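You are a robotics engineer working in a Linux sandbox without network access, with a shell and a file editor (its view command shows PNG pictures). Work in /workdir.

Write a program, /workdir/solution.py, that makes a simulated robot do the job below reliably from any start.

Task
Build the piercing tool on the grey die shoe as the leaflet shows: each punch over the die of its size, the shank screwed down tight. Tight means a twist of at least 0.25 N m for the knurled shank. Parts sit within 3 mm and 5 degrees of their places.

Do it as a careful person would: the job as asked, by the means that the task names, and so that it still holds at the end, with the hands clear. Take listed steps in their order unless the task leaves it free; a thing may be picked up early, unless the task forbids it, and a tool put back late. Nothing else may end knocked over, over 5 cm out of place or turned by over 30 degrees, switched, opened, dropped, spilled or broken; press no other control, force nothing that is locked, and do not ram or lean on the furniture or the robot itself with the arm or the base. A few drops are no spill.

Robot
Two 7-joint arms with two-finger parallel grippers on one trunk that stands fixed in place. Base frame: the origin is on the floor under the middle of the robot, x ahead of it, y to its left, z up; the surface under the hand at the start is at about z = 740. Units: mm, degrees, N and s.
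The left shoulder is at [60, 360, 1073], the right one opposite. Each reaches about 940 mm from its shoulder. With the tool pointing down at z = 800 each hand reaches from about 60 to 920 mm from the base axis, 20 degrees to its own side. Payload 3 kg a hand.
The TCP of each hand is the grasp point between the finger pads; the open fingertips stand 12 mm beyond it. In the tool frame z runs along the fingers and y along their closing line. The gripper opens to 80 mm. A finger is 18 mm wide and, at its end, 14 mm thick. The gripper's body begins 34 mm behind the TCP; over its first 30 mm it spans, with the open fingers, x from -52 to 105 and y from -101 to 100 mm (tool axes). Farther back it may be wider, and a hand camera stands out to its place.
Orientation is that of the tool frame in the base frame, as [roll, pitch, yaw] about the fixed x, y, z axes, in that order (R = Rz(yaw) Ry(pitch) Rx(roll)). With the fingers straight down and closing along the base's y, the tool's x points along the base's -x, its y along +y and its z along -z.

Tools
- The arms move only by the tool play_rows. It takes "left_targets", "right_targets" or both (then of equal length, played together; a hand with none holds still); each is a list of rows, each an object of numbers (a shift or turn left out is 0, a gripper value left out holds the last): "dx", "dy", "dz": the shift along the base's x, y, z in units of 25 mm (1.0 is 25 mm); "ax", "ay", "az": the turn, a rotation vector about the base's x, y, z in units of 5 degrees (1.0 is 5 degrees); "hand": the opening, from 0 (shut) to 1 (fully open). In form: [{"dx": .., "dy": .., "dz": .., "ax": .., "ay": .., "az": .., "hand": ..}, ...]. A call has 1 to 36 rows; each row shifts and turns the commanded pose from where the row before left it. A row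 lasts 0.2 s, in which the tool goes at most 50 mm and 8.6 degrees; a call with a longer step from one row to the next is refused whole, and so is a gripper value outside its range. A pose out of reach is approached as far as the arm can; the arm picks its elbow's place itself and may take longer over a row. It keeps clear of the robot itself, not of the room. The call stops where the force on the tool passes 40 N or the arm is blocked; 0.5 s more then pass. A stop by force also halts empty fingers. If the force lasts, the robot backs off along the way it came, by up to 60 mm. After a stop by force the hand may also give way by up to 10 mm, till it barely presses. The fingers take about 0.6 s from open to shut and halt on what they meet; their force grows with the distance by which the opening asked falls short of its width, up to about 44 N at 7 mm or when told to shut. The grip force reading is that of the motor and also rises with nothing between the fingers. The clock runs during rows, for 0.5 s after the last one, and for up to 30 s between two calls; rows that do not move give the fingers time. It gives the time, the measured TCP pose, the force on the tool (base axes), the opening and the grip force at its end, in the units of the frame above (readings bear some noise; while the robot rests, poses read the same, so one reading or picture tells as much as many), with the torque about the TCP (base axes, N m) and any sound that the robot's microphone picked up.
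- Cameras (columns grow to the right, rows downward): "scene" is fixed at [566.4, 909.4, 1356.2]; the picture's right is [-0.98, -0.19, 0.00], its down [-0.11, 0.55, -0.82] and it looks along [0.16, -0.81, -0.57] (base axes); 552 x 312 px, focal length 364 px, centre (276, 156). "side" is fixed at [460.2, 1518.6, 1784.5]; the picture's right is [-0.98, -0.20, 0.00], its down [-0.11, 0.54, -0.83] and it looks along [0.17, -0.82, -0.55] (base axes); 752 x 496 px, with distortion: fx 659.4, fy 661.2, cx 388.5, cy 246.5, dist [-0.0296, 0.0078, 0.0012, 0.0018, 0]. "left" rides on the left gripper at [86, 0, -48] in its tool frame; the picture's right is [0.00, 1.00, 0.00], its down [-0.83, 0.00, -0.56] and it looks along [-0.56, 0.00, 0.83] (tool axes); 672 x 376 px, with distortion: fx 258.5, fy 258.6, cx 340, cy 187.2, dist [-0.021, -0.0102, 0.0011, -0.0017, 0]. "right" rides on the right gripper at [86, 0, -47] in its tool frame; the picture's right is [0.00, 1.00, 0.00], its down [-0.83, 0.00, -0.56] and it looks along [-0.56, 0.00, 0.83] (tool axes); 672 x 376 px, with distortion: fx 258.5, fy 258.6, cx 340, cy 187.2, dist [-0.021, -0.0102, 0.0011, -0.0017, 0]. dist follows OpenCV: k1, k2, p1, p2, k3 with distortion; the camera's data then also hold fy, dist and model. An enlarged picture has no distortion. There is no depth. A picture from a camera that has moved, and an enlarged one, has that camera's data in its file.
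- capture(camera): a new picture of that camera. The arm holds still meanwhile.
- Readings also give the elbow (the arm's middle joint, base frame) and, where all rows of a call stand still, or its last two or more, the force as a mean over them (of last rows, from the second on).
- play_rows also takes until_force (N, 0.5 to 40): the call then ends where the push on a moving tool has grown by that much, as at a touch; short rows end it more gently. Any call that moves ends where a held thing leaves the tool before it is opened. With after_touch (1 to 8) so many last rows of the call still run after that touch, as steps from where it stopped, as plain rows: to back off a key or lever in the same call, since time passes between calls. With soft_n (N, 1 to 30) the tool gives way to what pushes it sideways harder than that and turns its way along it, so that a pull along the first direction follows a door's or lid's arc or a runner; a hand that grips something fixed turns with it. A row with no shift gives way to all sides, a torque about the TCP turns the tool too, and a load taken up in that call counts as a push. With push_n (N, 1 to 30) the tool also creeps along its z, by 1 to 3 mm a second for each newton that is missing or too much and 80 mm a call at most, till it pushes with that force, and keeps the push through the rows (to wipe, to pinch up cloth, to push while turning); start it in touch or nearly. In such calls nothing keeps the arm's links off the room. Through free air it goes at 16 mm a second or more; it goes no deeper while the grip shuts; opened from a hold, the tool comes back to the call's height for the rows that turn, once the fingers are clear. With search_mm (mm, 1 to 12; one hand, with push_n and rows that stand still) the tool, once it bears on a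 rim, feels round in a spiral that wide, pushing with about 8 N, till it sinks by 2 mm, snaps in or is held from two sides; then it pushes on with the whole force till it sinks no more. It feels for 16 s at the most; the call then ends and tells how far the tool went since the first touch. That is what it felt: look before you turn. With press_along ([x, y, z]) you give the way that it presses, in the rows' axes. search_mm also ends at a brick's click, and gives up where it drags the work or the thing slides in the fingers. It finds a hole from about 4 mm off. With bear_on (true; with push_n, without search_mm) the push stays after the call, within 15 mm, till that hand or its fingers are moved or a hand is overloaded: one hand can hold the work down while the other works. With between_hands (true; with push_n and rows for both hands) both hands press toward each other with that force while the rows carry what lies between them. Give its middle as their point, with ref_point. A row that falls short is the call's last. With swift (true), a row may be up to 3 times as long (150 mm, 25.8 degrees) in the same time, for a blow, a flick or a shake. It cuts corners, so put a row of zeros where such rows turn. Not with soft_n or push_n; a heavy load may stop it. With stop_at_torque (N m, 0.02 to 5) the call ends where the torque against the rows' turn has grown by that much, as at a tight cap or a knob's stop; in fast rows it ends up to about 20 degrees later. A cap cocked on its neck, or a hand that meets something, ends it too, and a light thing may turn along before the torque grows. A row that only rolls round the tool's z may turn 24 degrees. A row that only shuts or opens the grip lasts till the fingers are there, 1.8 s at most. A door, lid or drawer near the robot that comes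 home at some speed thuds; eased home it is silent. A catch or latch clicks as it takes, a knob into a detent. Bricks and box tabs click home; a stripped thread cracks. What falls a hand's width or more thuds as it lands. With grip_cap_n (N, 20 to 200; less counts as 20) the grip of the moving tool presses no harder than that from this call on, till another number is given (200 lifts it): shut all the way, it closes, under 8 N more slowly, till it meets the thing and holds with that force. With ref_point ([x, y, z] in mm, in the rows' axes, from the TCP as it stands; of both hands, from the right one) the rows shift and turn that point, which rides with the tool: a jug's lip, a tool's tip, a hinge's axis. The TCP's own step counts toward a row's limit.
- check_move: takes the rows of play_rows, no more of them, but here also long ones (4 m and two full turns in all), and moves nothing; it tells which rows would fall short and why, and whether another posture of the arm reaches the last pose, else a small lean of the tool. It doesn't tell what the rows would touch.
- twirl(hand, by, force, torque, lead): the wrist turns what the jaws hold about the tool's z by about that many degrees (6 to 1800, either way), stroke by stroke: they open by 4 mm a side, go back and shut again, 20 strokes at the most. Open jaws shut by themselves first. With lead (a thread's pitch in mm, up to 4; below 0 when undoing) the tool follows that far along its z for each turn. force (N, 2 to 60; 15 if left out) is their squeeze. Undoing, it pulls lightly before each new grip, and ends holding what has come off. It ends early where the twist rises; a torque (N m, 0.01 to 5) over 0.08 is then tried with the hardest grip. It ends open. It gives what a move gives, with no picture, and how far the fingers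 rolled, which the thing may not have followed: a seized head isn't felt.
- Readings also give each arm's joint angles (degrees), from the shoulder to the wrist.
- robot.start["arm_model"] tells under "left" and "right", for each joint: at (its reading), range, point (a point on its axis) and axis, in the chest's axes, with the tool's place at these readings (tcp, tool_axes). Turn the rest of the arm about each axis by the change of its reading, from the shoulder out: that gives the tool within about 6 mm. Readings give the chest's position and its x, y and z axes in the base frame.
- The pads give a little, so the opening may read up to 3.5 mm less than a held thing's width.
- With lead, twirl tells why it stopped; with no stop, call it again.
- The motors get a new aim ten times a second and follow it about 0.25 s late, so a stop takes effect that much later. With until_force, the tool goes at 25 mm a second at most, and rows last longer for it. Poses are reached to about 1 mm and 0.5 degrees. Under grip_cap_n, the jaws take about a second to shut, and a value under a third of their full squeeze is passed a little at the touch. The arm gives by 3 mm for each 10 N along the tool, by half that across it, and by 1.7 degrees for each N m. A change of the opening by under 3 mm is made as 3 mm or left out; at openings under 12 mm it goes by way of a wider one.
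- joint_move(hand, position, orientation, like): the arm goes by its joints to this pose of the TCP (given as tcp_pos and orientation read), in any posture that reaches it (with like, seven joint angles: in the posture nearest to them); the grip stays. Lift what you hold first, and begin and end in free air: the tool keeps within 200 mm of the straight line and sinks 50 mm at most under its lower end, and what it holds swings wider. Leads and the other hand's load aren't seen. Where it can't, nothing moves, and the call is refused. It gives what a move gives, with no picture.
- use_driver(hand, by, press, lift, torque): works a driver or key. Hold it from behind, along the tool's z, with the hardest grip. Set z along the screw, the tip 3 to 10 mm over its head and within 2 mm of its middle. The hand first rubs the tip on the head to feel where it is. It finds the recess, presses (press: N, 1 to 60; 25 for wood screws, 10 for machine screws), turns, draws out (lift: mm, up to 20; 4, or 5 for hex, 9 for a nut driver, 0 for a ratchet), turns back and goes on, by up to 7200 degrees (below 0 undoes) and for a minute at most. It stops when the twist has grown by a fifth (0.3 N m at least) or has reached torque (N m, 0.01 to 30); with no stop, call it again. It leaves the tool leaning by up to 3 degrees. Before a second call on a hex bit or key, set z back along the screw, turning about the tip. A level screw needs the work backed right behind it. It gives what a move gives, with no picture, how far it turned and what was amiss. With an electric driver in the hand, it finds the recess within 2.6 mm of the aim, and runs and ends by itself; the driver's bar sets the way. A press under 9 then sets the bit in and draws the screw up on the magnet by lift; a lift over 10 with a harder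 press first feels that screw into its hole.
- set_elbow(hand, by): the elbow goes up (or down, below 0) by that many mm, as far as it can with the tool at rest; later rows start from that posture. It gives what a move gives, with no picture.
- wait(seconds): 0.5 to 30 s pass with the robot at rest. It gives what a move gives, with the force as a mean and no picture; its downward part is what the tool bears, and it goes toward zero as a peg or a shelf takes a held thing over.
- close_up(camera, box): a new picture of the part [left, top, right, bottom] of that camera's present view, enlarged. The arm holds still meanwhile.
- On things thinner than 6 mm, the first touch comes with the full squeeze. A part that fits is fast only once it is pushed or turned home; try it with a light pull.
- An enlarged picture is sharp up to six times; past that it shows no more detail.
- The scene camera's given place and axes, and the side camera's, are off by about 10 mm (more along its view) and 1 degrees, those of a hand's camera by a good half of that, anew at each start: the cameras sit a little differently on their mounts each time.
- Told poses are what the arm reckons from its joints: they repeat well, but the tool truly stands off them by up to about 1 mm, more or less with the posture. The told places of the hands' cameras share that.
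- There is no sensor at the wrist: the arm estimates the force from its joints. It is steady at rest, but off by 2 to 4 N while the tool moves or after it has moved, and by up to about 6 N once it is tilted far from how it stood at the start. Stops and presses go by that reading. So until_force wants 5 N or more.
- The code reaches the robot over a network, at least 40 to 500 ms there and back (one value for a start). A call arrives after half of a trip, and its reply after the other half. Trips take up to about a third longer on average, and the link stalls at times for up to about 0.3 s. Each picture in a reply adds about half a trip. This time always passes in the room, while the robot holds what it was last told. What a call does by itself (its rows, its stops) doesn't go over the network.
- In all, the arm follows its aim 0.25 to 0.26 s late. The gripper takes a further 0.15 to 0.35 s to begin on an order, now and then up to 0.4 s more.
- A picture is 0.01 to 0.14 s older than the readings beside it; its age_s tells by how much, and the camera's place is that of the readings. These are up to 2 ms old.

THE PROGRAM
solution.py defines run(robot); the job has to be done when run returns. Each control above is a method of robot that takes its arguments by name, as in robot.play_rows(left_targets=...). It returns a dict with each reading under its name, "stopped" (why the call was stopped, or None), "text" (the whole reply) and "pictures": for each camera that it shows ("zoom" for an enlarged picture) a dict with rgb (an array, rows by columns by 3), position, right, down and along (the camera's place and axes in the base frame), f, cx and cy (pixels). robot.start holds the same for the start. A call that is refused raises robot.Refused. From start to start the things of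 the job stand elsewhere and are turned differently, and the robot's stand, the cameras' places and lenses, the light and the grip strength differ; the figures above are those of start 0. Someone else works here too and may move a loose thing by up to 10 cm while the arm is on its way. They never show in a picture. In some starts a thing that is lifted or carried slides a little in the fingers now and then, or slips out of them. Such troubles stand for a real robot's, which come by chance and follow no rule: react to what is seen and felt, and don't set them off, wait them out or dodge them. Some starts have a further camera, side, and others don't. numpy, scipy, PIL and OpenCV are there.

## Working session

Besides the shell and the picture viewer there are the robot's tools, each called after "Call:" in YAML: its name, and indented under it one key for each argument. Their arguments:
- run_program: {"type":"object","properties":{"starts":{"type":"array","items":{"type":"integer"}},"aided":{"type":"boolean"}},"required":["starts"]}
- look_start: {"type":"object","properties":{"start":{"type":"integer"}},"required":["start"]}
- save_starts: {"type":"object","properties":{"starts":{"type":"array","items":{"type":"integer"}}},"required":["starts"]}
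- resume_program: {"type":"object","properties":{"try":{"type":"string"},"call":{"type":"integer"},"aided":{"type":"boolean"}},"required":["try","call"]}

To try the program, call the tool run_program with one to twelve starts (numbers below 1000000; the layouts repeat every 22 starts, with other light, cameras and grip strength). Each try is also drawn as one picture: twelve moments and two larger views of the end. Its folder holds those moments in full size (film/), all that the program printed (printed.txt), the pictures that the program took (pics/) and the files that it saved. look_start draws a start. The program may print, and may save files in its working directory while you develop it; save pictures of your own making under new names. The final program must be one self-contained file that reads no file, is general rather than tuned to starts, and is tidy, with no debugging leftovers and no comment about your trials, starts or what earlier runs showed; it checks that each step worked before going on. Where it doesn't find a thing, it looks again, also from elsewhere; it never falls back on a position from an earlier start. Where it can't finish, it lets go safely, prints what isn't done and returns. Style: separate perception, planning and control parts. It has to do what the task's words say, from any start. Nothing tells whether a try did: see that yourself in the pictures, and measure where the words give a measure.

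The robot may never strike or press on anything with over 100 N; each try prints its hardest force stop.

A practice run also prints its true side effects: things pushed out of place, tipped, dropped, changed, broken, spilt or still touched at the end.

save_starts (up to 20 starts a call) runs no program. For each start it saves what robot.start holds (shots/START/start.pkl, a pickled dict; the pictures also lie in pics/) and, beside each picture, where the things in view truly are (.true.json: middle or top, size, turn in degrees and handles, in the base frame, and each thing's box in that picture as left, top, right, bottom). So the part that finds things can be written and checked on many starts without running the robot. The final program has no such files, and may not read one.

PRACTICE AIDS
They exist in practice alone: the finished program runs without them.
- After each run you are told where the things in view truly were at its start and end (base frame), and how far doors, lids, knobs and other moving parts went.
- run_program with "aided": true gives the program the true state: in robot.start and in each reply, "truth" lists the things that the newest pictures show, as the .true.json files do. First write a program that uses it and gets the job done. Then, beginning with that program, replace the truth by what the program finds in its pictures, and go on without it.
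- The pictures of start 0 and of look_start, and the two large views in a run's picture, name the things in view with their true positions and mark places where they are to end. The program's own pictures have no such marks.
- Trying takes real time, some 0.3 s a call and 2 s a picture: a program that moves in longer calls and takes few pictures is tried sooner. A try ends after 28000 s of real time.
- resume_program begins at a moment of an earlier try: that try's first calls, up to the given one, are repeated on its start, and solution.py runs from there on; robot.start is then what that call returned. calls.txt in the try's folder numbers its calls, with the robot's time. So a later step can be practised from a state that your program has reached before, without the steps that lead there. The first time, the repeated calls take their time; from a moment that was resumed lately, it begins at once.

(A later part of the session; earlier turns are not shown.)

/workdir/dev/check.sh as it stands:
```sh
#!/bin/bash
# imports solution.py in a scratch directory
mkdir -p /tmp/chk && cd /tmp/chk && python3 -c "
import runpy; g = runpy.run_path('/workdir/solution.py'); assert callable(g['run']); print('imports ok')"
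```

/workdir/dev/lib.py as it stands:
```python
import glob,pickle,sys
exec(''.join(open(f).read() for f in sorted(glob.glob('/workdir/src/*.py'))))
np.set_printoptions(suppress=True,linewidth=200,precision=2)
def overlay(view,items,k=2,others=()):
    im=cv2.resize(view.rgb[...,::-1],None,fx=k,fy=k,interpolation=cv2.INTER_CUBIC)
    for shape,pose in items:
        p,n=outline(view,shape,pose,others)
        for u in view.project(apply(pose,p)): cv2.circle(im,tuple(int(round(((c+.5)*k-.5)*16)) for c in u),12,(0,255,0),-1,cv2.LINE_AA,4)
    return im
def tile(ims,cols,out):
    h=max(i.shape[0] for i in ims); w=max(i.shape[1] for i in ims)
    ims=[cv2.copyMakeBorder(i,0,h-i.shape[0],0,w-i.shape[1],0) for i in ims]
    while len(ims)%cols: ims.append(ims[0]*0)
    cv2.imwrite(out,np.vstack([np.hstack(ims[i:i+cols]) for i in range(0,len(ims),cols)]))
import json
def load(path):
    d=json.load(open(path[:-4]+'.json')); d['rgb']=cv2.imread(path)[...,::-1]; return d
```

```bash
cd /workdir; ls; wc -l src/*.py; cat dev/build.sh; cat dev/logs.py
```

```text
dev
pics
runs
shots
solution.py
src
src_shove
src_v1
src_v2
src_v3
src_v4
src_v5
start0
v
  287 src/a_geometry.py
  206 src/b_parts.py
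  246 src/c_vision.py
  390 src/d_finding.py
  326 src/e_planning.py
  172 src/f_control.py
  431 src/g_task.py
 2058 total
#!/bin/bash
# dev/build.sh [d]  -> solution.py (d = with development logging)
cd /workdir; cat src/*.py > solution.py; [ "$1" = d ] && cat dev/debug.py >> solution.py; python3 -c "import ast;ast.parse(open('solution.py').read())"; wc -l solution.py
dev/check.sh
exec(open('/workdir/dev/lib.py').read())
import hashlib, os
def bodies(spec):
    return [Body([globals()[n](**d) for n,d in sol], pose) for pose,sol in spec]
KINDS={k.name:k for k in globals().values() if isinstance(k,Kind)}
def load_log(run):
    run=glob.glob(f'/workdir/runs/{run}*')[0]
    cache=run+'/md5.pkl'
    if os.path.exists(cache): md=pickle.load(open(cache,'rb'))
    else:
        md={hashlib.md5(np.ascontiguousarray(cv2.imread(f)[...,::-1]).tobytes()).hexdigest():f for f in glob.glob(run+'/pics/*.png')}
        pickle.dump(md,open(cache,'wb'))
    L=pickle.load(open(run+'/log.pkl','rb'))
    for e in L: e['file']=md.get(e['md5'])
    return L
def view_of(e):
    v=View.__new__(View); v.__dict__.update(e['view']); v.screens=bodies(e['view']['screens']); v._slopes={}; v._heeded=1.0
    v.rgb=np.ascontiguousarray(cv2.imread(e['file'])[...,::-1]); return v
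```

```bash
cd /workdir; cat src/a_geometry.py src/b_parts.py src/c_vision.py
```

```text
"""Builds the piercing tool on the die shoe, step by step as its leaflet shows.

Units are mm, degrees, N and s. Poses are 4 x 4 matrices in the base frame. A part's own frame
has its origin in the middle of its foot and z up; the x of a plate points to its large hole.
"""
import functools
import itertools
import math
from dataclasses import dataclass, field

import cv2
import numpy as np
from scipy.optimize import least_squares
from scipy.spatial.transform import Rotation

# ----------------------------------------------------------------------------------------------
# Geometry
# ----------------------------------------------------------------------------------------------

UP = np.array([0.0, 0.0, 1.0])
TABLE_HEIGHT = 740.0


def unit(v):
    v = np.asarray(v, float)
    return v / np.maximum(np.linalg.norm(v, axis=-1, keepdims=True), 1e-12)


def turn(vector):
    """The rotation matrix of a rotation vector in degrees."""
    return cv2.Rodrigues(np.radians(np.asarray(vector, float)))[0]


def turn_vector(matrix):
    return Rotation.from_matrix(matrix).as_rotvec(degrees=True)


def frame(position=(0, 0, 0), rotation=None):
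    pose = np.eye(4)
    pose[:3, 3] = position
    if rotation is not None:
        pose[:3, :3] = rotation
    return pose


def upright(position, yaw=0.0):
    return frame(position, turn([0, 0, yaw]))


def inverse(pose):
    return frame(-pose[:3, :3].T @ pose[:3, 3], pose[:3, :3].T)


def apply(pose, points):
    return np.asarray(points, float) @ pose[:3, :3].T + pose[:3, 3]


def shifted(pose, by):
    return frame(by) @ pose


def raised(pose, by):
    return shifted(pose, UP * by)


def yaw_of(pose):
    return math.degrees(math.atan2(pose[1, 0], pose[0, 0]))


def bearing_of(pose):
    """The direction in which the pose's z leans."""
    return math.degrees(math.atan2(pose[1, 2], pose[0, 2]))


def spun(pose, angle):
    return pose @ upright([0, 0, 0], angle)


def nudged(pose, change, pivot):
    """The pose shifted by change[:3] and turned by change[3:] about the pivot (base axes)."""
    rotation = turn(change[3:])
    return frame(pivot + change[:3] - rotation @ pivot, rotation) @ pose


def angle_between(a, b):
    return math.degrees(math.acos(np.clip(unit(a) @ unit(b), -1, 1)))


def lean_of(pose):
    return angle_between(pose[:3, 2], UP)


def stands(pose):
    return lean_of(pose) < 10


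def gap_between(a, b):
    """The shift and the turn from one pose to another."""
    cosine = (np.trace(a[:3, :3].T @ b[:3, :3]) - 1) / 2
    return float(np.linalg.norm(a[:3, 3] - b[:3, 3])), math.degrees(math.acos(np.clip(cosine, -1, 1)))


def wrap(angle):
    return (angle + 180) % 360 - 180


@dataclass
class Box:
    low: tuple
    high: tuple

    def blocks(self, points, eye):
        """Which of the sight lines from the points to the eye pass through the solid."""
        ray = eye - points
        ray = np.where(np.abs(ray) < 1e-9, 1e-9, ray)
        a, b = (self.low - points) / ray, (self.high - points) / ray
        return np.maximum(np.minimum(a, b).max(1), 0) < np.minimum(np.maximum(a, b).min(1), 1)

    def distance(self, points):
        out = np.maximum(self.low - points, points - self.high)
        return np.linalg.norm(np.maximum(out, 0), axis=-1) + np.minimum(out.max(-1), 0)

    def skin(self, spacing):
        axes = [np.linspace(a, b, math.ceil((b - a) / spacing) + 1) for a, b in zip(self.low, self.high)]
        points = np.stack(np.meshgrid(*axes), -1).reshape(-1, 3)
        return points[self.distance(points) > -1e-6]


@dataclass
class Cylinder:
    radius: float
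    low: float
    high: float

    def blocks(self, points, eye):
        ray = eye - points
        rise = np.where(np.abs(ray[:, 2]) < 1e-9, 1e-9, ray[:, 2])
        t0, t1 = (self.low - points[:, 2]) / rise, (self.high - points[:, 2]) / rise
        a = (ray[:, :2] ** 2).sum(1) + 1e-9
        b = (ray[:, :2] * points[:, :2]).sum(1)
        gap = b * b - a * ((points[:, :2] ** 2).sum(1) - self.radius ** 2)
        root = np.sqrt(np.maximum(gap, 0))
        enter = np.maximum(np.maximum(np.minimum(t0, t1), (-b - root) / a), 0)
        leave = np.minimum(np.minimum(np.maximum(t0, t1), (-b + root) / a), 1)
        return (gap > 0) & (enter < leave)

    def distance(self, points):
        out = np.stack([np.hypot(points[..., 0], points[..., 1]) - self.radius,
                        np.maximum(self.low - points[..., 2], points[..., 2] - self.high)], -1)
        return np.linalg.norm(np.maximum(out, 0), axis=-1) + np.minimum(out.max(-1), 0)


def ring(radius, z, x=0.0, spacing=1.5):
    """Points and tangents of a level circle, as rows of six numbers."""
    a = np.linspace(0, 2 * np.pi, max(20, int(2 * np.pi * radius / spacing)), endpoint=False)
    c, s, o = np.cos(a), np.sin(a), np.zeros_like(a)
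    return np.stack([x + radius * c, radius * s, o + z, -s, c, o], 1)


def line(start, end, spacing=1.5):
    start, end = np.asarray(start, float), np.asarray(end, float)
    count = max(1, int(np.linalg.norm(end - start) / spacing))
    t = ((np.arange(count) + 0.5) / count)[:, None]
    return np.hstack([start + t * (end - start), np.tile(unit(end - start), (count, 1))])


def rounded_rectangle(length, width, corner, z, spacing=3.0):
    a, b = length / 2 - corner, width / 2 - corner
    arcs = ring(corner, z, spacing=spacing)
    arcs[:, :2] += np.sign(arcs[:, :2] + 1e-9) * [a, b]
    sides = [line([-s * a, -s * width / 2, z], [s * a, -s * width / 2, z], spacing) for s in (1, -1)]
    ends = [line([s * length / 2, -s * b, z], [s * length / 2, s * b, z], spacing) for s in (1, -1)]
    return np.vstack([arcs] + sides + ends)


class Turned:
    """A part made on a lathe: its outer profile of (radius, height) pairs, and its bore."""

    round = True

    def __init__(self, profile, bore=0.0):
        self.profile, self.bore = np.array(profile, float), bore
        self.radius, self.height = self.profile.max(0)
        steps = list(zip(self.profile[:-1], self.profile[1:]))
        self.flanks = [(a, b) for a, b in steps if b[1] - a[1] > 1.6]
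        self.solids = [Cylinder(max(a[0], b[0]), a[1], b[1]) for a, b in steps if b[1] > a[1]]
        self.core = [Cylinder(min(a[0], b[0]) - 0.15, a[1] + 0.05, b[1] - 0.05)
                     for a, b in steps if b[1] > a[1]]
        rings = [ring(r, z) for r, z in self.profile]
        self.rims = np.vstack(rings + [ring(bore, z) for z in (0, self.height) if bore])
        self.hull = np.vstack(rings)[:, :3]

    def on_face(self, x, y, inset=0.0):
        """Which of these points of the upper face's plane lie on the face."""
        radius = np.hypot(x, y)
        return (radius < self.profile[-1, 0] - inset) & (radius >= (self.bore + inset if self.bore else 0))

    def edges(self, eye):
        """The edges that can be seen from this point of the part's frame."""
        bearing, away = math.atan2(eye[1], eye[0]), math.hypot(eye[0], eye[1])
        found = [self.rims]
        for (r0, z0), (r1, z1) in self.flanks:
            facing = (r0 + (r1 - r0) / (z1 - z0) * (eye[2] - z0)) / max(away, 1e-6)
            for side in (-1, 1) if abs(facing) < 1 else ():
                a = bearing + side * math.acos(facing)
                c, s = math.cos(a), math.sin(a)
                found.append(line([r0 * c, r0 * s, z0], [r1 * c, r1 * s, z1]))
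        return unhidden(np.vstack(found), eye, self.core)


class Slab:
    """A plate with round corners and a row of chamfered holes, each (x, radius, chamfer)."""

    round = False

    def __init__(self, length, width, height, corner, holes, rings=()):
        self.length, self.width, self.height, self.holes = length, width, height, holes
        self.radius = math.hypot(length, width) / 2
        self.solids = [Box((-length / 2, -width / 2, 0), (length / 2, width / 2, height))]
        self.core = [Box((0.6 - length / 2, 0.6 - width / 2, 0.4),
                         (length / 2 - 0.6, width / 2 - 0.6, height - 1.5))]
        face = [rounded_rectangle(length - 0.6, width - 0.6, corner, height - 0.3)]
        face += [ring(r + chamfer, height, x) for x, r, chamfer in holes]
        face += [ring(r, height, x) for x, r in rings]
        self.face = np.vstack(face)
        self.foot = rounded_rectangle(length, width, corner, 0.3, spacing=6.0)
        self.throats = np.vstack([np.zeros((0, 6))] + [ring(r, height - c, x) for x, r, c in holes if c])
        self.hull = np.vstack([self.foot[:, :3], self.foot[:, :3] + UP * height])

    def on_face(self, x, y, inset=0.0):
        on = (np.abs(x) < self.length / 2 - inset) & (np.abs(y) < self.width / 2 - inset)
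        for middle, radius, chamfer in self.holes:
            on &= np.hypot(x - middle, y) > radius + chamfer + inset
        return on

    def edges(self, eye):
        sight = unit(eye - self.throats[:, :3])
        inward = np.cross(UP, self.throats[:, 3:])
        lit = (sight * (inward + UP)).sum(1) > 0.6
        outward = np.cross(self.foot[:, 3:], UP)
        near = (unit(eye - self.foot[:, :3]) * outward).sum(1) > 0.15
        return np.vstack([self.face, self.throats[lit], self.foot[near]])


def middle_of(shape, pose):
    return apply(pose, [0, 0, shape.height / 2])


def span_of(shape, pose):
    """The heights of the shape's lowest and highest points."""
    heights = apply(pose, shape.hull)[:, 2]
    return heights.min(), heights.max()


def laid(shape, place, bearing, lean):
    """The pose of a shape that rests on a place with its axis leaning toward the bearing."""
    pose = frame(rotation=turn([0, 0, bearing]) @ turn([0, lean, 0])) @ frame([0, 0, -shape.height / 2])
    return shifted(pose, place - UP * span_of(shape, pose)[0])


def end_for_end(shape, pose):
    return pose @ frame([0, 0, shape.height], turn([180, 0, 0]))


def unhidden(edges, eye, solids):
    keep = np.ones(len(edges), bool)
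    for solid in solids:
        keep &= ~solid.blocks(edges[:, :3], eye)
    return edges[keep]


@dataclass
class Body:
    """Solids at a pose: something that hides the view or must not be run into."""
    solids: list
    pose: np.ndarray

    def blocks(self, points, eye):
        back = inverse(self.pose)
        points, eye = apply(back, points), apply(back, eye)
        return np.any([solid.blocks(points, eye) for solid in self.solids], 0)

    def distance(self, points):
        points = apply(inverse(self.pose), points)
        return np.min([solid.distance(points) for solid in self.solids], 0)


# ----------------------------------------------------------------------------------------------
# The parts, the leaflet's steps and what is known of the bench
# ----------------------------------------------------------------------------------------------

@dataclass
class Tint:
    """A colour as the logarithms of red/green, blue/green and green, less those of the wood."""
    mean: tuple
    tolerance: tuple

    def likeness(self, tones):
        return np.exp(-0.5 * (((tones - self.mean) / self.tolerance) ** 4).sum(-1))


WOOD = Tint((0.0, 0.0, -0.25), (0.11, 0.19, 0.9))
STEEL = Tint((-0.19, 0.36, 0.2), (0.16, 0.18, 0.7))
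DARK_GREY = Tint((-0.23, 0.42, -0.35), (0.16, 0.2, 0.4))
LIGHT_GREY = Tint((-0.16, 0.27, 0.25), (0.12, 0.13, 0.35))
BLACK = Tint((-0.19, 0.37, -1.1), (0.2, 0.22, 0.6))
YELLOW = Tint((-0.01, -0.45, 0.1), (0.16, 0.25, 0.7))
GOLD = Tint((0.1, -0.7, -0.1), (0.25, 0.5, 0.9))
RED = Tint((0.8, 0.25, -0.88), (0.4, 0.3, 0.7))
BLUE = Tint((-0.55, 0.9, -0.35), (0.42, 0.35, 0.7))


@dataclass(eq=False)
class Kind:
    name: str
    shape: object
    tint: Tint              # of the shape's upper face
    width: float = 0.0      # between the jaws
    grip: float = 0.0       # height of the TCP over the part's foot
    stand: float = 0.0      # height of its foot over the table, where it is kept
    force: float = 12.0     # the hardest push that it needs
    sure: float = 0.33      # the least share of its outline that has to show as edges
    rests: tuple = ()       # the leans at which it can lie on the table
    grips: tuple = ()       # heights and widths at which it can be held when it lies, best first
    reversible: bool = False

    @property
    def squat(self):
        """Whether it rocks upright by itself when it is set down askew."""
        return self.shape.height < 2.5 * self.shape.radius and not self.stand


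SHOE = Kind("die shoe", Slab(150, 76, 26, 8, [(-50, 8.25, 0.9), (-15, 9.25, 0.9), (15, 11.25, 0.9),
                                              (50, 8.25, 0.9)]), DARK_GREY, sure=0.42)
RACK = Kind("rack", Slab(210, 40, 24, 4, [], rings=[(-98, 3.2), (98, 3.2)]), LIGHT_GREY, sure=0.5)
SMALL_BUTTON = Kind("small die button", Turned([(8, 0), (9, 1), (9, 15.2), (8.35, 16)], bore=4.3), STEEL,
                    width=18, grip=20, force=30, rests=(90,), grips=((12, 18),), reversible=True)
LARGE_BUTTON = Kind("large die button", Turned([(10, 0), (11, 1), (11, 15.2), (10.35, 16)], bore=6.3), STEEL,
                    width=22, grip=20, force=30, rests=(90,), grips=((12, 22),), reversible=True)
PILLAR = Kind("guide pillar", Turned([(6.3, 0), (8, 3.3), (8, 88.8), (6.3, 92)]), STEEL,
              width=16, grip=80, stand=4, rests=(90,), grips=((78, 16), (62, 16), (46, 16)), reversible=True)
STRIPPER = Kind("stripper plate",
                Slab(136, 44, 14, 7, [(-50, 8.6, 1), (-15, 4.6, 1), (15, 6.6, 1), (50, 8.6, 1)]),
                YELLOW, width=44, grip=17)
SPRING = Kind("die spring", Turned([(14.2, 0), (14.2, 32)], bore=8.8), BLUE,
              width=28.5, grip=28, rests=(90,), grips=((20, 28.5),), reversible=True)
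TOP_PLATE = Kind("top plate",
                 Slab(136, 52, 16, 7, [(-50, 8.3, 1), (-15, 4.3, 0.8), (0, 5.3, 0.8), (15, 6.3, 0.8),
                                       (50, 8.3, 1)], rings=[(-50, 11.5), (50, 11.5)]),
                 RED, width=52, grip=16)
SMALL_PUNCH = Kind("small punch", Turned([(4, 0), (4, 57), (6.5, 57), (6.5, 65.4), (5.9, 66)]), BLACK,
                   width=13, grip=67, stand=4, rests=(87.5,), grips=((63.5, 13), (38, 8), (22, 8), (9, 8)))
LARGE_PUNCH = Kind("large punch", Turned([(6, 0), (6, 57), (8.5, 57), (8.5, 65.4), (7.9, 66)]), GOLD,
                   width=17, grip=67, stand=4, rests=(87.5,), grips=((63.5, 17), (38, 12), (22, 12), (9, 12)))
SHANK = Kind("shank", Turned([(5, 0), (5, 16.5), (23.8, 16.5), (23.8, 26), (12.5, 26), (12.5, 49), (11, 52)]),
             STEEL, width=25, grip=44, stand=6, rests=(41.3, 116.2, 180),
             grips=((44, 25), (48, 25), (21.5, 47.6)))

SHOE_LUGS = Box((-97, -17, 0), (97, 17, 17))
SHANK_HOLDER = Box((-39, -21, 0), (39, 21, 22.5))
RACK_SLOTS = (-75, -25, 25, 75)
THREAD_PITCH, THREAD_TRAVEL, TIGHT = 1.5, 6.0, 0.25
KNURL_WIDTH, KNURL_GRIP = 47.6, 26.0


@dataclass(eq=False)
class Step:
    """Where a part goes: along the shoe, and the height of its foot over the shoe's foot."""
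    kind: Kind
    along: float
    entry: float            # where it meets its hole or its pillars
    rest: float             # where it ends
    guide: Kind = None      # the plate whose hole it goes into
< truncated lines 374-415 >
...plate whose hole it goes into
    pressed: bool = False
    screw: float = 0.0

    @property
    def mouth(self):
        return apply(self.pose, [0, 0, self.depth])


class Bench:
    """Where everything was last seen."""

    def __init__(self):
        self.shoe, self.rack = Thing(SHOE), Thing(RACK)
        self.parts = [Thing(step.kind) for step in LEAFLET]
        self.holder = None

    @property
    def level(self):
        return TABLE_HEIGHT if self.shoe.pose is None else self.shoe.pose[2, 3]

    def known(self, but=None):
        things = [self.shoe, self.rack] + self.parts
        return [thing for thing in things if thing.pose is not None and thing is not but]

    def unseen(self):
        return [thing for thing in [self.rack] + self.parts if thing.pose is None and thing.former is None]

    def screens(self, but=None):
        """What may hide a thing from a camera."""
        return [Body(thing.kind.shape.core, thing.pose) for thing in self.known(but)]

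    def obstacles(self, but=None):
        """What a hand has to keep clear of."""
        bodies = [thing.body for thing in self.known(but)]
        if self.shoe.pose is not None:
            bodies.append(Body([SHOE_LUGS], self.shoe.pose))
        if self.holder is not None:
            bodies.append(Body([SHANK_HOLDER], upright(self.holder, yaw_of(self.shoe.pose))))
        return bodies

    def skyline(self):
        """The height over which nothing stands."""
        return max([span_of(thing.kind.shape, thing.pose)[1] for thing in self.known()] + [self.level + 100])

    def bears(self, shape, pose):
        """Whether a shape at this pose would rest on the table or on some thing, and not in it."""
        points = apply(pose, shape.hull)
        axis = apply(pose, line([0, 0, 0], UP * shape.height)[:, :3])
        girth = min(solid.radius for solid in shape.solids) if shape.round else 0
        gaps = [points[:, 2].min() - self.level]
        gaps += [min(body.distance(points).min(), body.distance(axis).min() - girth) for body in self.obstacles()]
        inside = any(body.distance(middle_of(shape, pose)) < 0 for body in self.obstacles())
        return gaps[0] > -6 and min(gaps) < 6 and not inside

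    def in_hole(self, pose):
        """Whether a part at this pose is held upright in a hole or on a pillar."""
        return stands(pose) and pose[2, 3] > self.level + 2

    def berth(self, step):
        guide = next((thing for thing in self.known() if thing.kind is step.guide), None)
        pose = self.shoe.pose @ frame([step.along, 0, step.rest])
        return Berth(pose, step.entry - step.rest, guide, step.pressed, step.screw)

    def home(self, thing):
        """The berth in which a loose part stands or lies now."""
        if not self.in_hole(thing.pose) or not thing.kind.stand:
            return Berth(thing.pose)
        if thing.kind is SHANK:
            return Berth(thing.pose, SHANK_HOLDER.high[2] - SHANK.stand)
        return Berth(thing.pose, RACK.shape.height - thing.kind.stand, self.rack)

    def forget_loose_parts(self):
        self.rack.pose = self.holder = None
        for thing in self.parts:
            if not thing.fitted:
                thing.pose = None


# ----------------------------------------------------------------------------------------------
# Perception: fitting shapes to the edges in a picture
# ----------------------------------------------------------------------------------------------

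class View:
    """A picture and the pose of its camera, corrected by what is known of the camera's mount."""

    def __init__(self, picture, mount=np.eye(4), wood=None):
        self.rgb = np.ascontiguousarray(picture["rgb"])
        axes = np.stack([picture["right"], picture["down"], picture["along"]], 1)
        u, _, vt = np.linalg.svd(axes)
        self.told = frame(picture["position"], u @ vt)
        self.pose = self.told @ mount
        self.focal = np.array([picture["f"], picture.get("fy", picture["f"])], float)
        self.centre = np.array([picture["cx"], picture["cy"]], float) - 0.5
        self.dist = picture.get("dist")
        self.size = np.array(self.rgb.shape[1::-1])
        self.wood, self.tool, self.screens = wood, None, []
        self._slopes, self._heeded = {}, 1.0

    @property
    def eye(self):
        return self.pose[:3, 3]

    def project(self, points, pose=None):
        local = apply(inverse(self.pose if pose is None else pose), points)
        xy = local[..., :2] / np.maximum(local[..., 2:], 1.0)
        if self.dist is not None:
            k1, k2, p1, p2, k3 = self.dist
            x, y = np.clip(xy[..., 0], -1.7, 1.7), np.clip(xy[..., 1], -1.1, 1.1)
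            r2 = x * x + y * y
            gain = 1 + r2 * (k1 + r2 * (k2 + r2 * k3))
            xy = np.stack([x * gain + 2 * p1 * x * y + p2 * (r2 + 2 * x * x),
                           y * gain + p1 * (r2 + 2 * y * y) + 2 * p2 * x * y], -1)
        return xy * self.focal + self.centre

    def scale(self, points):
        """Pixels to the millimetre at these points."""
        return self.focal[0] / np.maximum(apply(inverse(self.pose), points)[..., 2], 1.0)

    def inside(self, pixels, margin=2):
        return ((pixels >= margin) & (pixels <= self.size - 1 - margin)).all(-1)

    def sees(self, points, others=()):
        seen = self.inside(self.project(points))
        for body in itertools.chain(self.screens, others):
            seen &= ~body.blocks(points, self.eye)
        return seen

    def overlook(self, bodies):
        """Makes the view blind to all edges on and within the outlines of these bodies and the fingers."""
        pixels = np.stack(np.meshgrid(*(np.arange(2, side, 4) for side in self.size)), -1)
        rays = np.dstack([(pixels - self.centre) / self.focal, np.ones(pixels.shape[:2])])
        ends = apply(self.pose, 700 * rays.reshape(-1, 3))
        free = self.sees(ends, bodies).reshape(pixels.shape[:2]).astype(np.float32)
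        self._heeded = cv2.resize(cv2.erode(free, np.ones((3, 3))), tuple(self.size))[..., None]
        self._slopes, self.screens = {}, []
        return self

    def colours(self, points):
        return sample(self.rgb, self.project(points)).astype(np.float32)

    def slopes(self, blur):
        """The structure tensor (xx, xy, yy) of the colours, in units of the picture's grain."""
        if blur not in self._slopes:
            tone = cv2.GaussianBlur(np.sqrt(self.rgb.astype(np.float32) + 8), (0, 0), blur)
            dx, dy = (cv2.Scharr(tone, -1, a, 1 - a, scale=1 / 32) for a in (1, 0))
            tensor = np.dstack([(dx * dx).sum(2), (dx * dy).sum(2), (dy * dy).sum(2)])
            grain = np.median(tensor[..., 0] + tensor[..., 2]) + (0.02 / blur) ** 2
            self._slopes[blur] = (tensor * self._heeded / grain).astype(np.float32)
        return self._slopes[blur]

    def edge_strength(self, pixels, normals, blur):
        """How steeply the colour changes across a line through each pixel, and not along it."""
        xx, xy, yy = np.moveaxis(sample(self.slopes(blur), pixels), -1, 0)
        nx, ny = normals[..., 0], normals[..., 1]
        across = xx * nx * nx + 2 * xy * nx * ny + yy * ny * ny
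        steep = np.sqrt(np.maximum(across, 0)) - 1.5 * np.sqrt(np.maximum(xx + yy - across, 0))
        return np.maximum(steep, 0) * self.inside(pixels)


def sample(image, pixels):
    flat = np.asarray(pixels, np.float32).reshape(-1, 2)
    count = len(flat)
    padded = np.zeros((-(-max(count, 1) // 1024) * 1024, 2), np.float32)
    padded[:count] = flat
    values = cv2.remap(image, padded.reshape(-1, 1024, 2), None, cv2.INTER_LINEAR,
                       borderMode=cv2.BORDER_REPLICATE)
    return values.reshape(len(padded), -1)[:count].reshape(np.shape(pixels)[:-1] + image.shape[2:])


def credit(strength):
    """How much an edge of this strength counts, from 0 to 1."""
    return strength ** 2 / (strength ** 2 + 9.0)


def traced(view, pose, edges):
    """The pixels of edge points, their normals in the picture and the shares of their length that show."""
    points = apply(pose, edges[:, :3])
    pixels = view.project(points)
    steps = (view.project(apply(pose, edges[:, :3] + 0.1 * edges[:, 3:])) - pixels) / 0.1
    return pixels, unit(steps[:, ::-1] * [1, -1]), np.linalg.norm(steps, axis=1) / view.scale(points)


def outline(view, shape, pose, others=()):
    """The shape's edge points in sight (in its own frame), and their normals in the picture.

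    Of edges that are seen nearly end on, only a few points are kept.
    """
    edges = shape.edges(apply(inverse(pose), view.eye))
    edges = edges[view.sees(apply(pose, edges[:, :3]), others)]
    _, normals, lengths = traced(view, pose, edges)
    kept = np.diff(np.cumsum(np.minimum(2.2 * lengths, 1)) // 1, prepend=0) > 0
    return edges[kept, :3], normals[kept]


@dataclass
class Match:
    pose: np.ndarray
    score: float
    count: int = 0
    spread: np.ndarray = None


def outline_scores(view, shape, pose, shifts, step, others):
    """For each shift of the pose, how strong the edges under the shape's outline are."""
    points, normals = outline(view, shape, pose, others)
    if len(points) < 15:
        return np.zeros(len(shifts))
    some = np.linspace(0, len(points) - 1, min(len(points), 160)).astype(int)
    pixels = view.project(apply(pose, points[some])[None] + shifts[:, None])
    blur = float(np.clip(round(0.5 * step * view.scale(middle_of(shape, pose))), 1, 4))
    strength = view.edge_strength(pixels, normals[some][None], blur)
    return (strength / (strength + 8)).mean(1)


def sweep(views, shape, poses, shifts, others=(), keep=3):
    """The best of all these poses under all these shifts, judged by the edges under the outline."""
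    step = np.sort(np.linalg.norm(shifts - shifts[0], axis=1))[1]
    found = []
    for pose in poses:
        scores = np.mean([outline_scores(view, shape, pose, shifts, step, others) for view in views], 0)
        for _ in range(keep):
            best = scores.argmax()
            found.append(Match(shifted(pose, shifts[best]), float(scores[best])))
            scores[np.linalg.norm(shifts - shifts[best], axis=1) < 2.5 * step] = -1
    return sorted(found, key=lambda match: -match.score)[:keep]


def grid(*axes):
    """All shifts along the given (direction, reach, step) axes."""
    shifts = np.zeros((1, 3))
    for direction, reach, step in axes:
        count = int(round(reach / step))
        along = np.arange(-count, count + 1)[:, None] * step * np.asarray(direction, float)
        shifts = (shifts[:, None] + along[None]).reshape(-1, 3)
    return shifts


def level_grid(reach, step):
    return grid(((1, 0, 0), reach, step), ((0, 1, 0), reach, step))


def edge_candidates(view, pixels, normals, reach):
    """Offsets and credits of the edges that cross each normal within the reach."""
    t = np.arange(-math.ceil(reach) - 1, math.ceil(reach) + 1.1, 0.5)
    strength = view.edge_strength(pixels[:, None] + t[:, None] * normals[:, None], normals[:, None], 1.0)
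    before, here, after = strength[:, :-2], strength[:, 1:-1], strength[:, 2:]
    peak = (here > before) & (here >= after)
    offsets = t[1:-1] + 0.25 * (before - after) / np.minimum(before - 2 * here + after, -1e-6) * peak
    return offsets, credit(here) * peak * (0.5 + 0.5 * here / (here.max(1, keepdims=True) + 1e-6))


def refine(views, shape, start, doubt, others=(), reach=1.5):
    """Pulls the shape's outline onto the edges in the views.

    doubt is the 6 x 6 covariance of the start's shift and turn about the shape's middle.
    """
    middle = np.array([0, 0, shape.height / 2])
    stiffness = np.linalg.inv(doubt)
    pose, score, count, normal_matrix = start, 0.0, 0, stiffness
    for widths in ((0.6, 0.45, 0.35, 0.25), (0.3, 0.2, 0.12), (0.0, 0.0, 0.0)):
        pivot, rows = apply(pose, middle), []
        for view in views:
            points, normals = outline(view, shape, pose, others)
            pixels = view.project(apply(pose, points))
            slope = np.stack([((view.project(apply(nudged(pose, 0.01 * axis, pivot), points)) - pixels)
                               * normals).sum(1) / 0.01 for axis in np.eye(6)], 1)
            span = max(reach * view.scale(pivot), 2.5)
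            rows.append((slope, span) + edge_candidates(view, pixels, normals, span))
        count = sum(len(row[0]) for row in rows)
        if count < 15:
            return Match(start, 0.0, count, doubt)
        strayed = np.r_[pivot - apply(start, middle), turn_vector(pose[:3, :3] @ start[:3, :3].T)]
        change = np.zeros(6)
        for width in np.repeat(widths, 2):
            normal_matrix, pull, score = stiffness.copy(), -stiffness @ strayed, 0.0
            for slope, span, offsets, credits in rows:
                sigma = max(width * span, 0.9)
                miss = offsets - (slope @ change)[:, None]
                weights = credits * np.exp(-0.5 * (miss / sigma) ** 2)
                total = weights.sum(1)
                aim = (weights * offsets).sum(1) / (total + 1e-9)
                trust = total / (total + 0.25) / (4 * sigma ** 2)
                normal_matrix += slope.T @ (slope * trust[:, None])
                pull += slope.T @ (aim * trust)
                score += weights.max(1).sum() / count
            change = np.linalg.solve(normal_matrix, pull)
        pose = nudged(pose, change, pivot)
    return Match(pose, float(score), count, np.linalg.inv(normal_matrix))


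def evidence(view, shape, pose):
    """The length of the shape's outline that shows as edges, as a share of a usual view's outline.

    An edge that has no counterpart on the other side counts for little.
    """
    pixels, normals, lengths = traced(view, pose, shape.edges(apply(inverse(pose), view.eye)))
    offsets, credits = edge_candidates(view, pixels, normals, 2.5)
    shown = (credits * np.exp(-0.5 * offsets ** 2)).max(1) * lengths
    sides = np.sign(((pixels - view.project(middle_of(shape, pose))) * normals).sum(1))
    usual = 0.75 * len(shape.edges(np.array([200.0, 0, 200])))
    return (shown.sum() - 0.7 * np.linalg.norm(shown * sides @ normals)) / usual


def doubt_of(shift, spin, axes=np.eye(3), lever=(0, 0, 0)):
    """A covariance from the doubts in shift (mm) and turn (degrees) along the given axes.

    lever leads from the point that it turns about to the shape's middle.
    """
    both = np.kron(np.eye(2), axes)
    both[:3, 3:] = np.radians(np.cross(axes.T, lever)).T
    return both @ np.diag(np.r_[shift, spin].astype(float) ** 2) @ both.T


def best_of(matches):
    return max(matches, key=lambda match: match.score)


def locate(view, shape, poses, shifts, doubt, others=(), keep=3):
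    """The best match of the shape near the given poses."""
    matches = [refine([view], shape, rough.pose, doubt, others)
               for rough in sweep([view], shape, poses, shifts, others, keep)]
    return best_of(matches + [Match(poses[0], 0.0, 0, doubt)])
```

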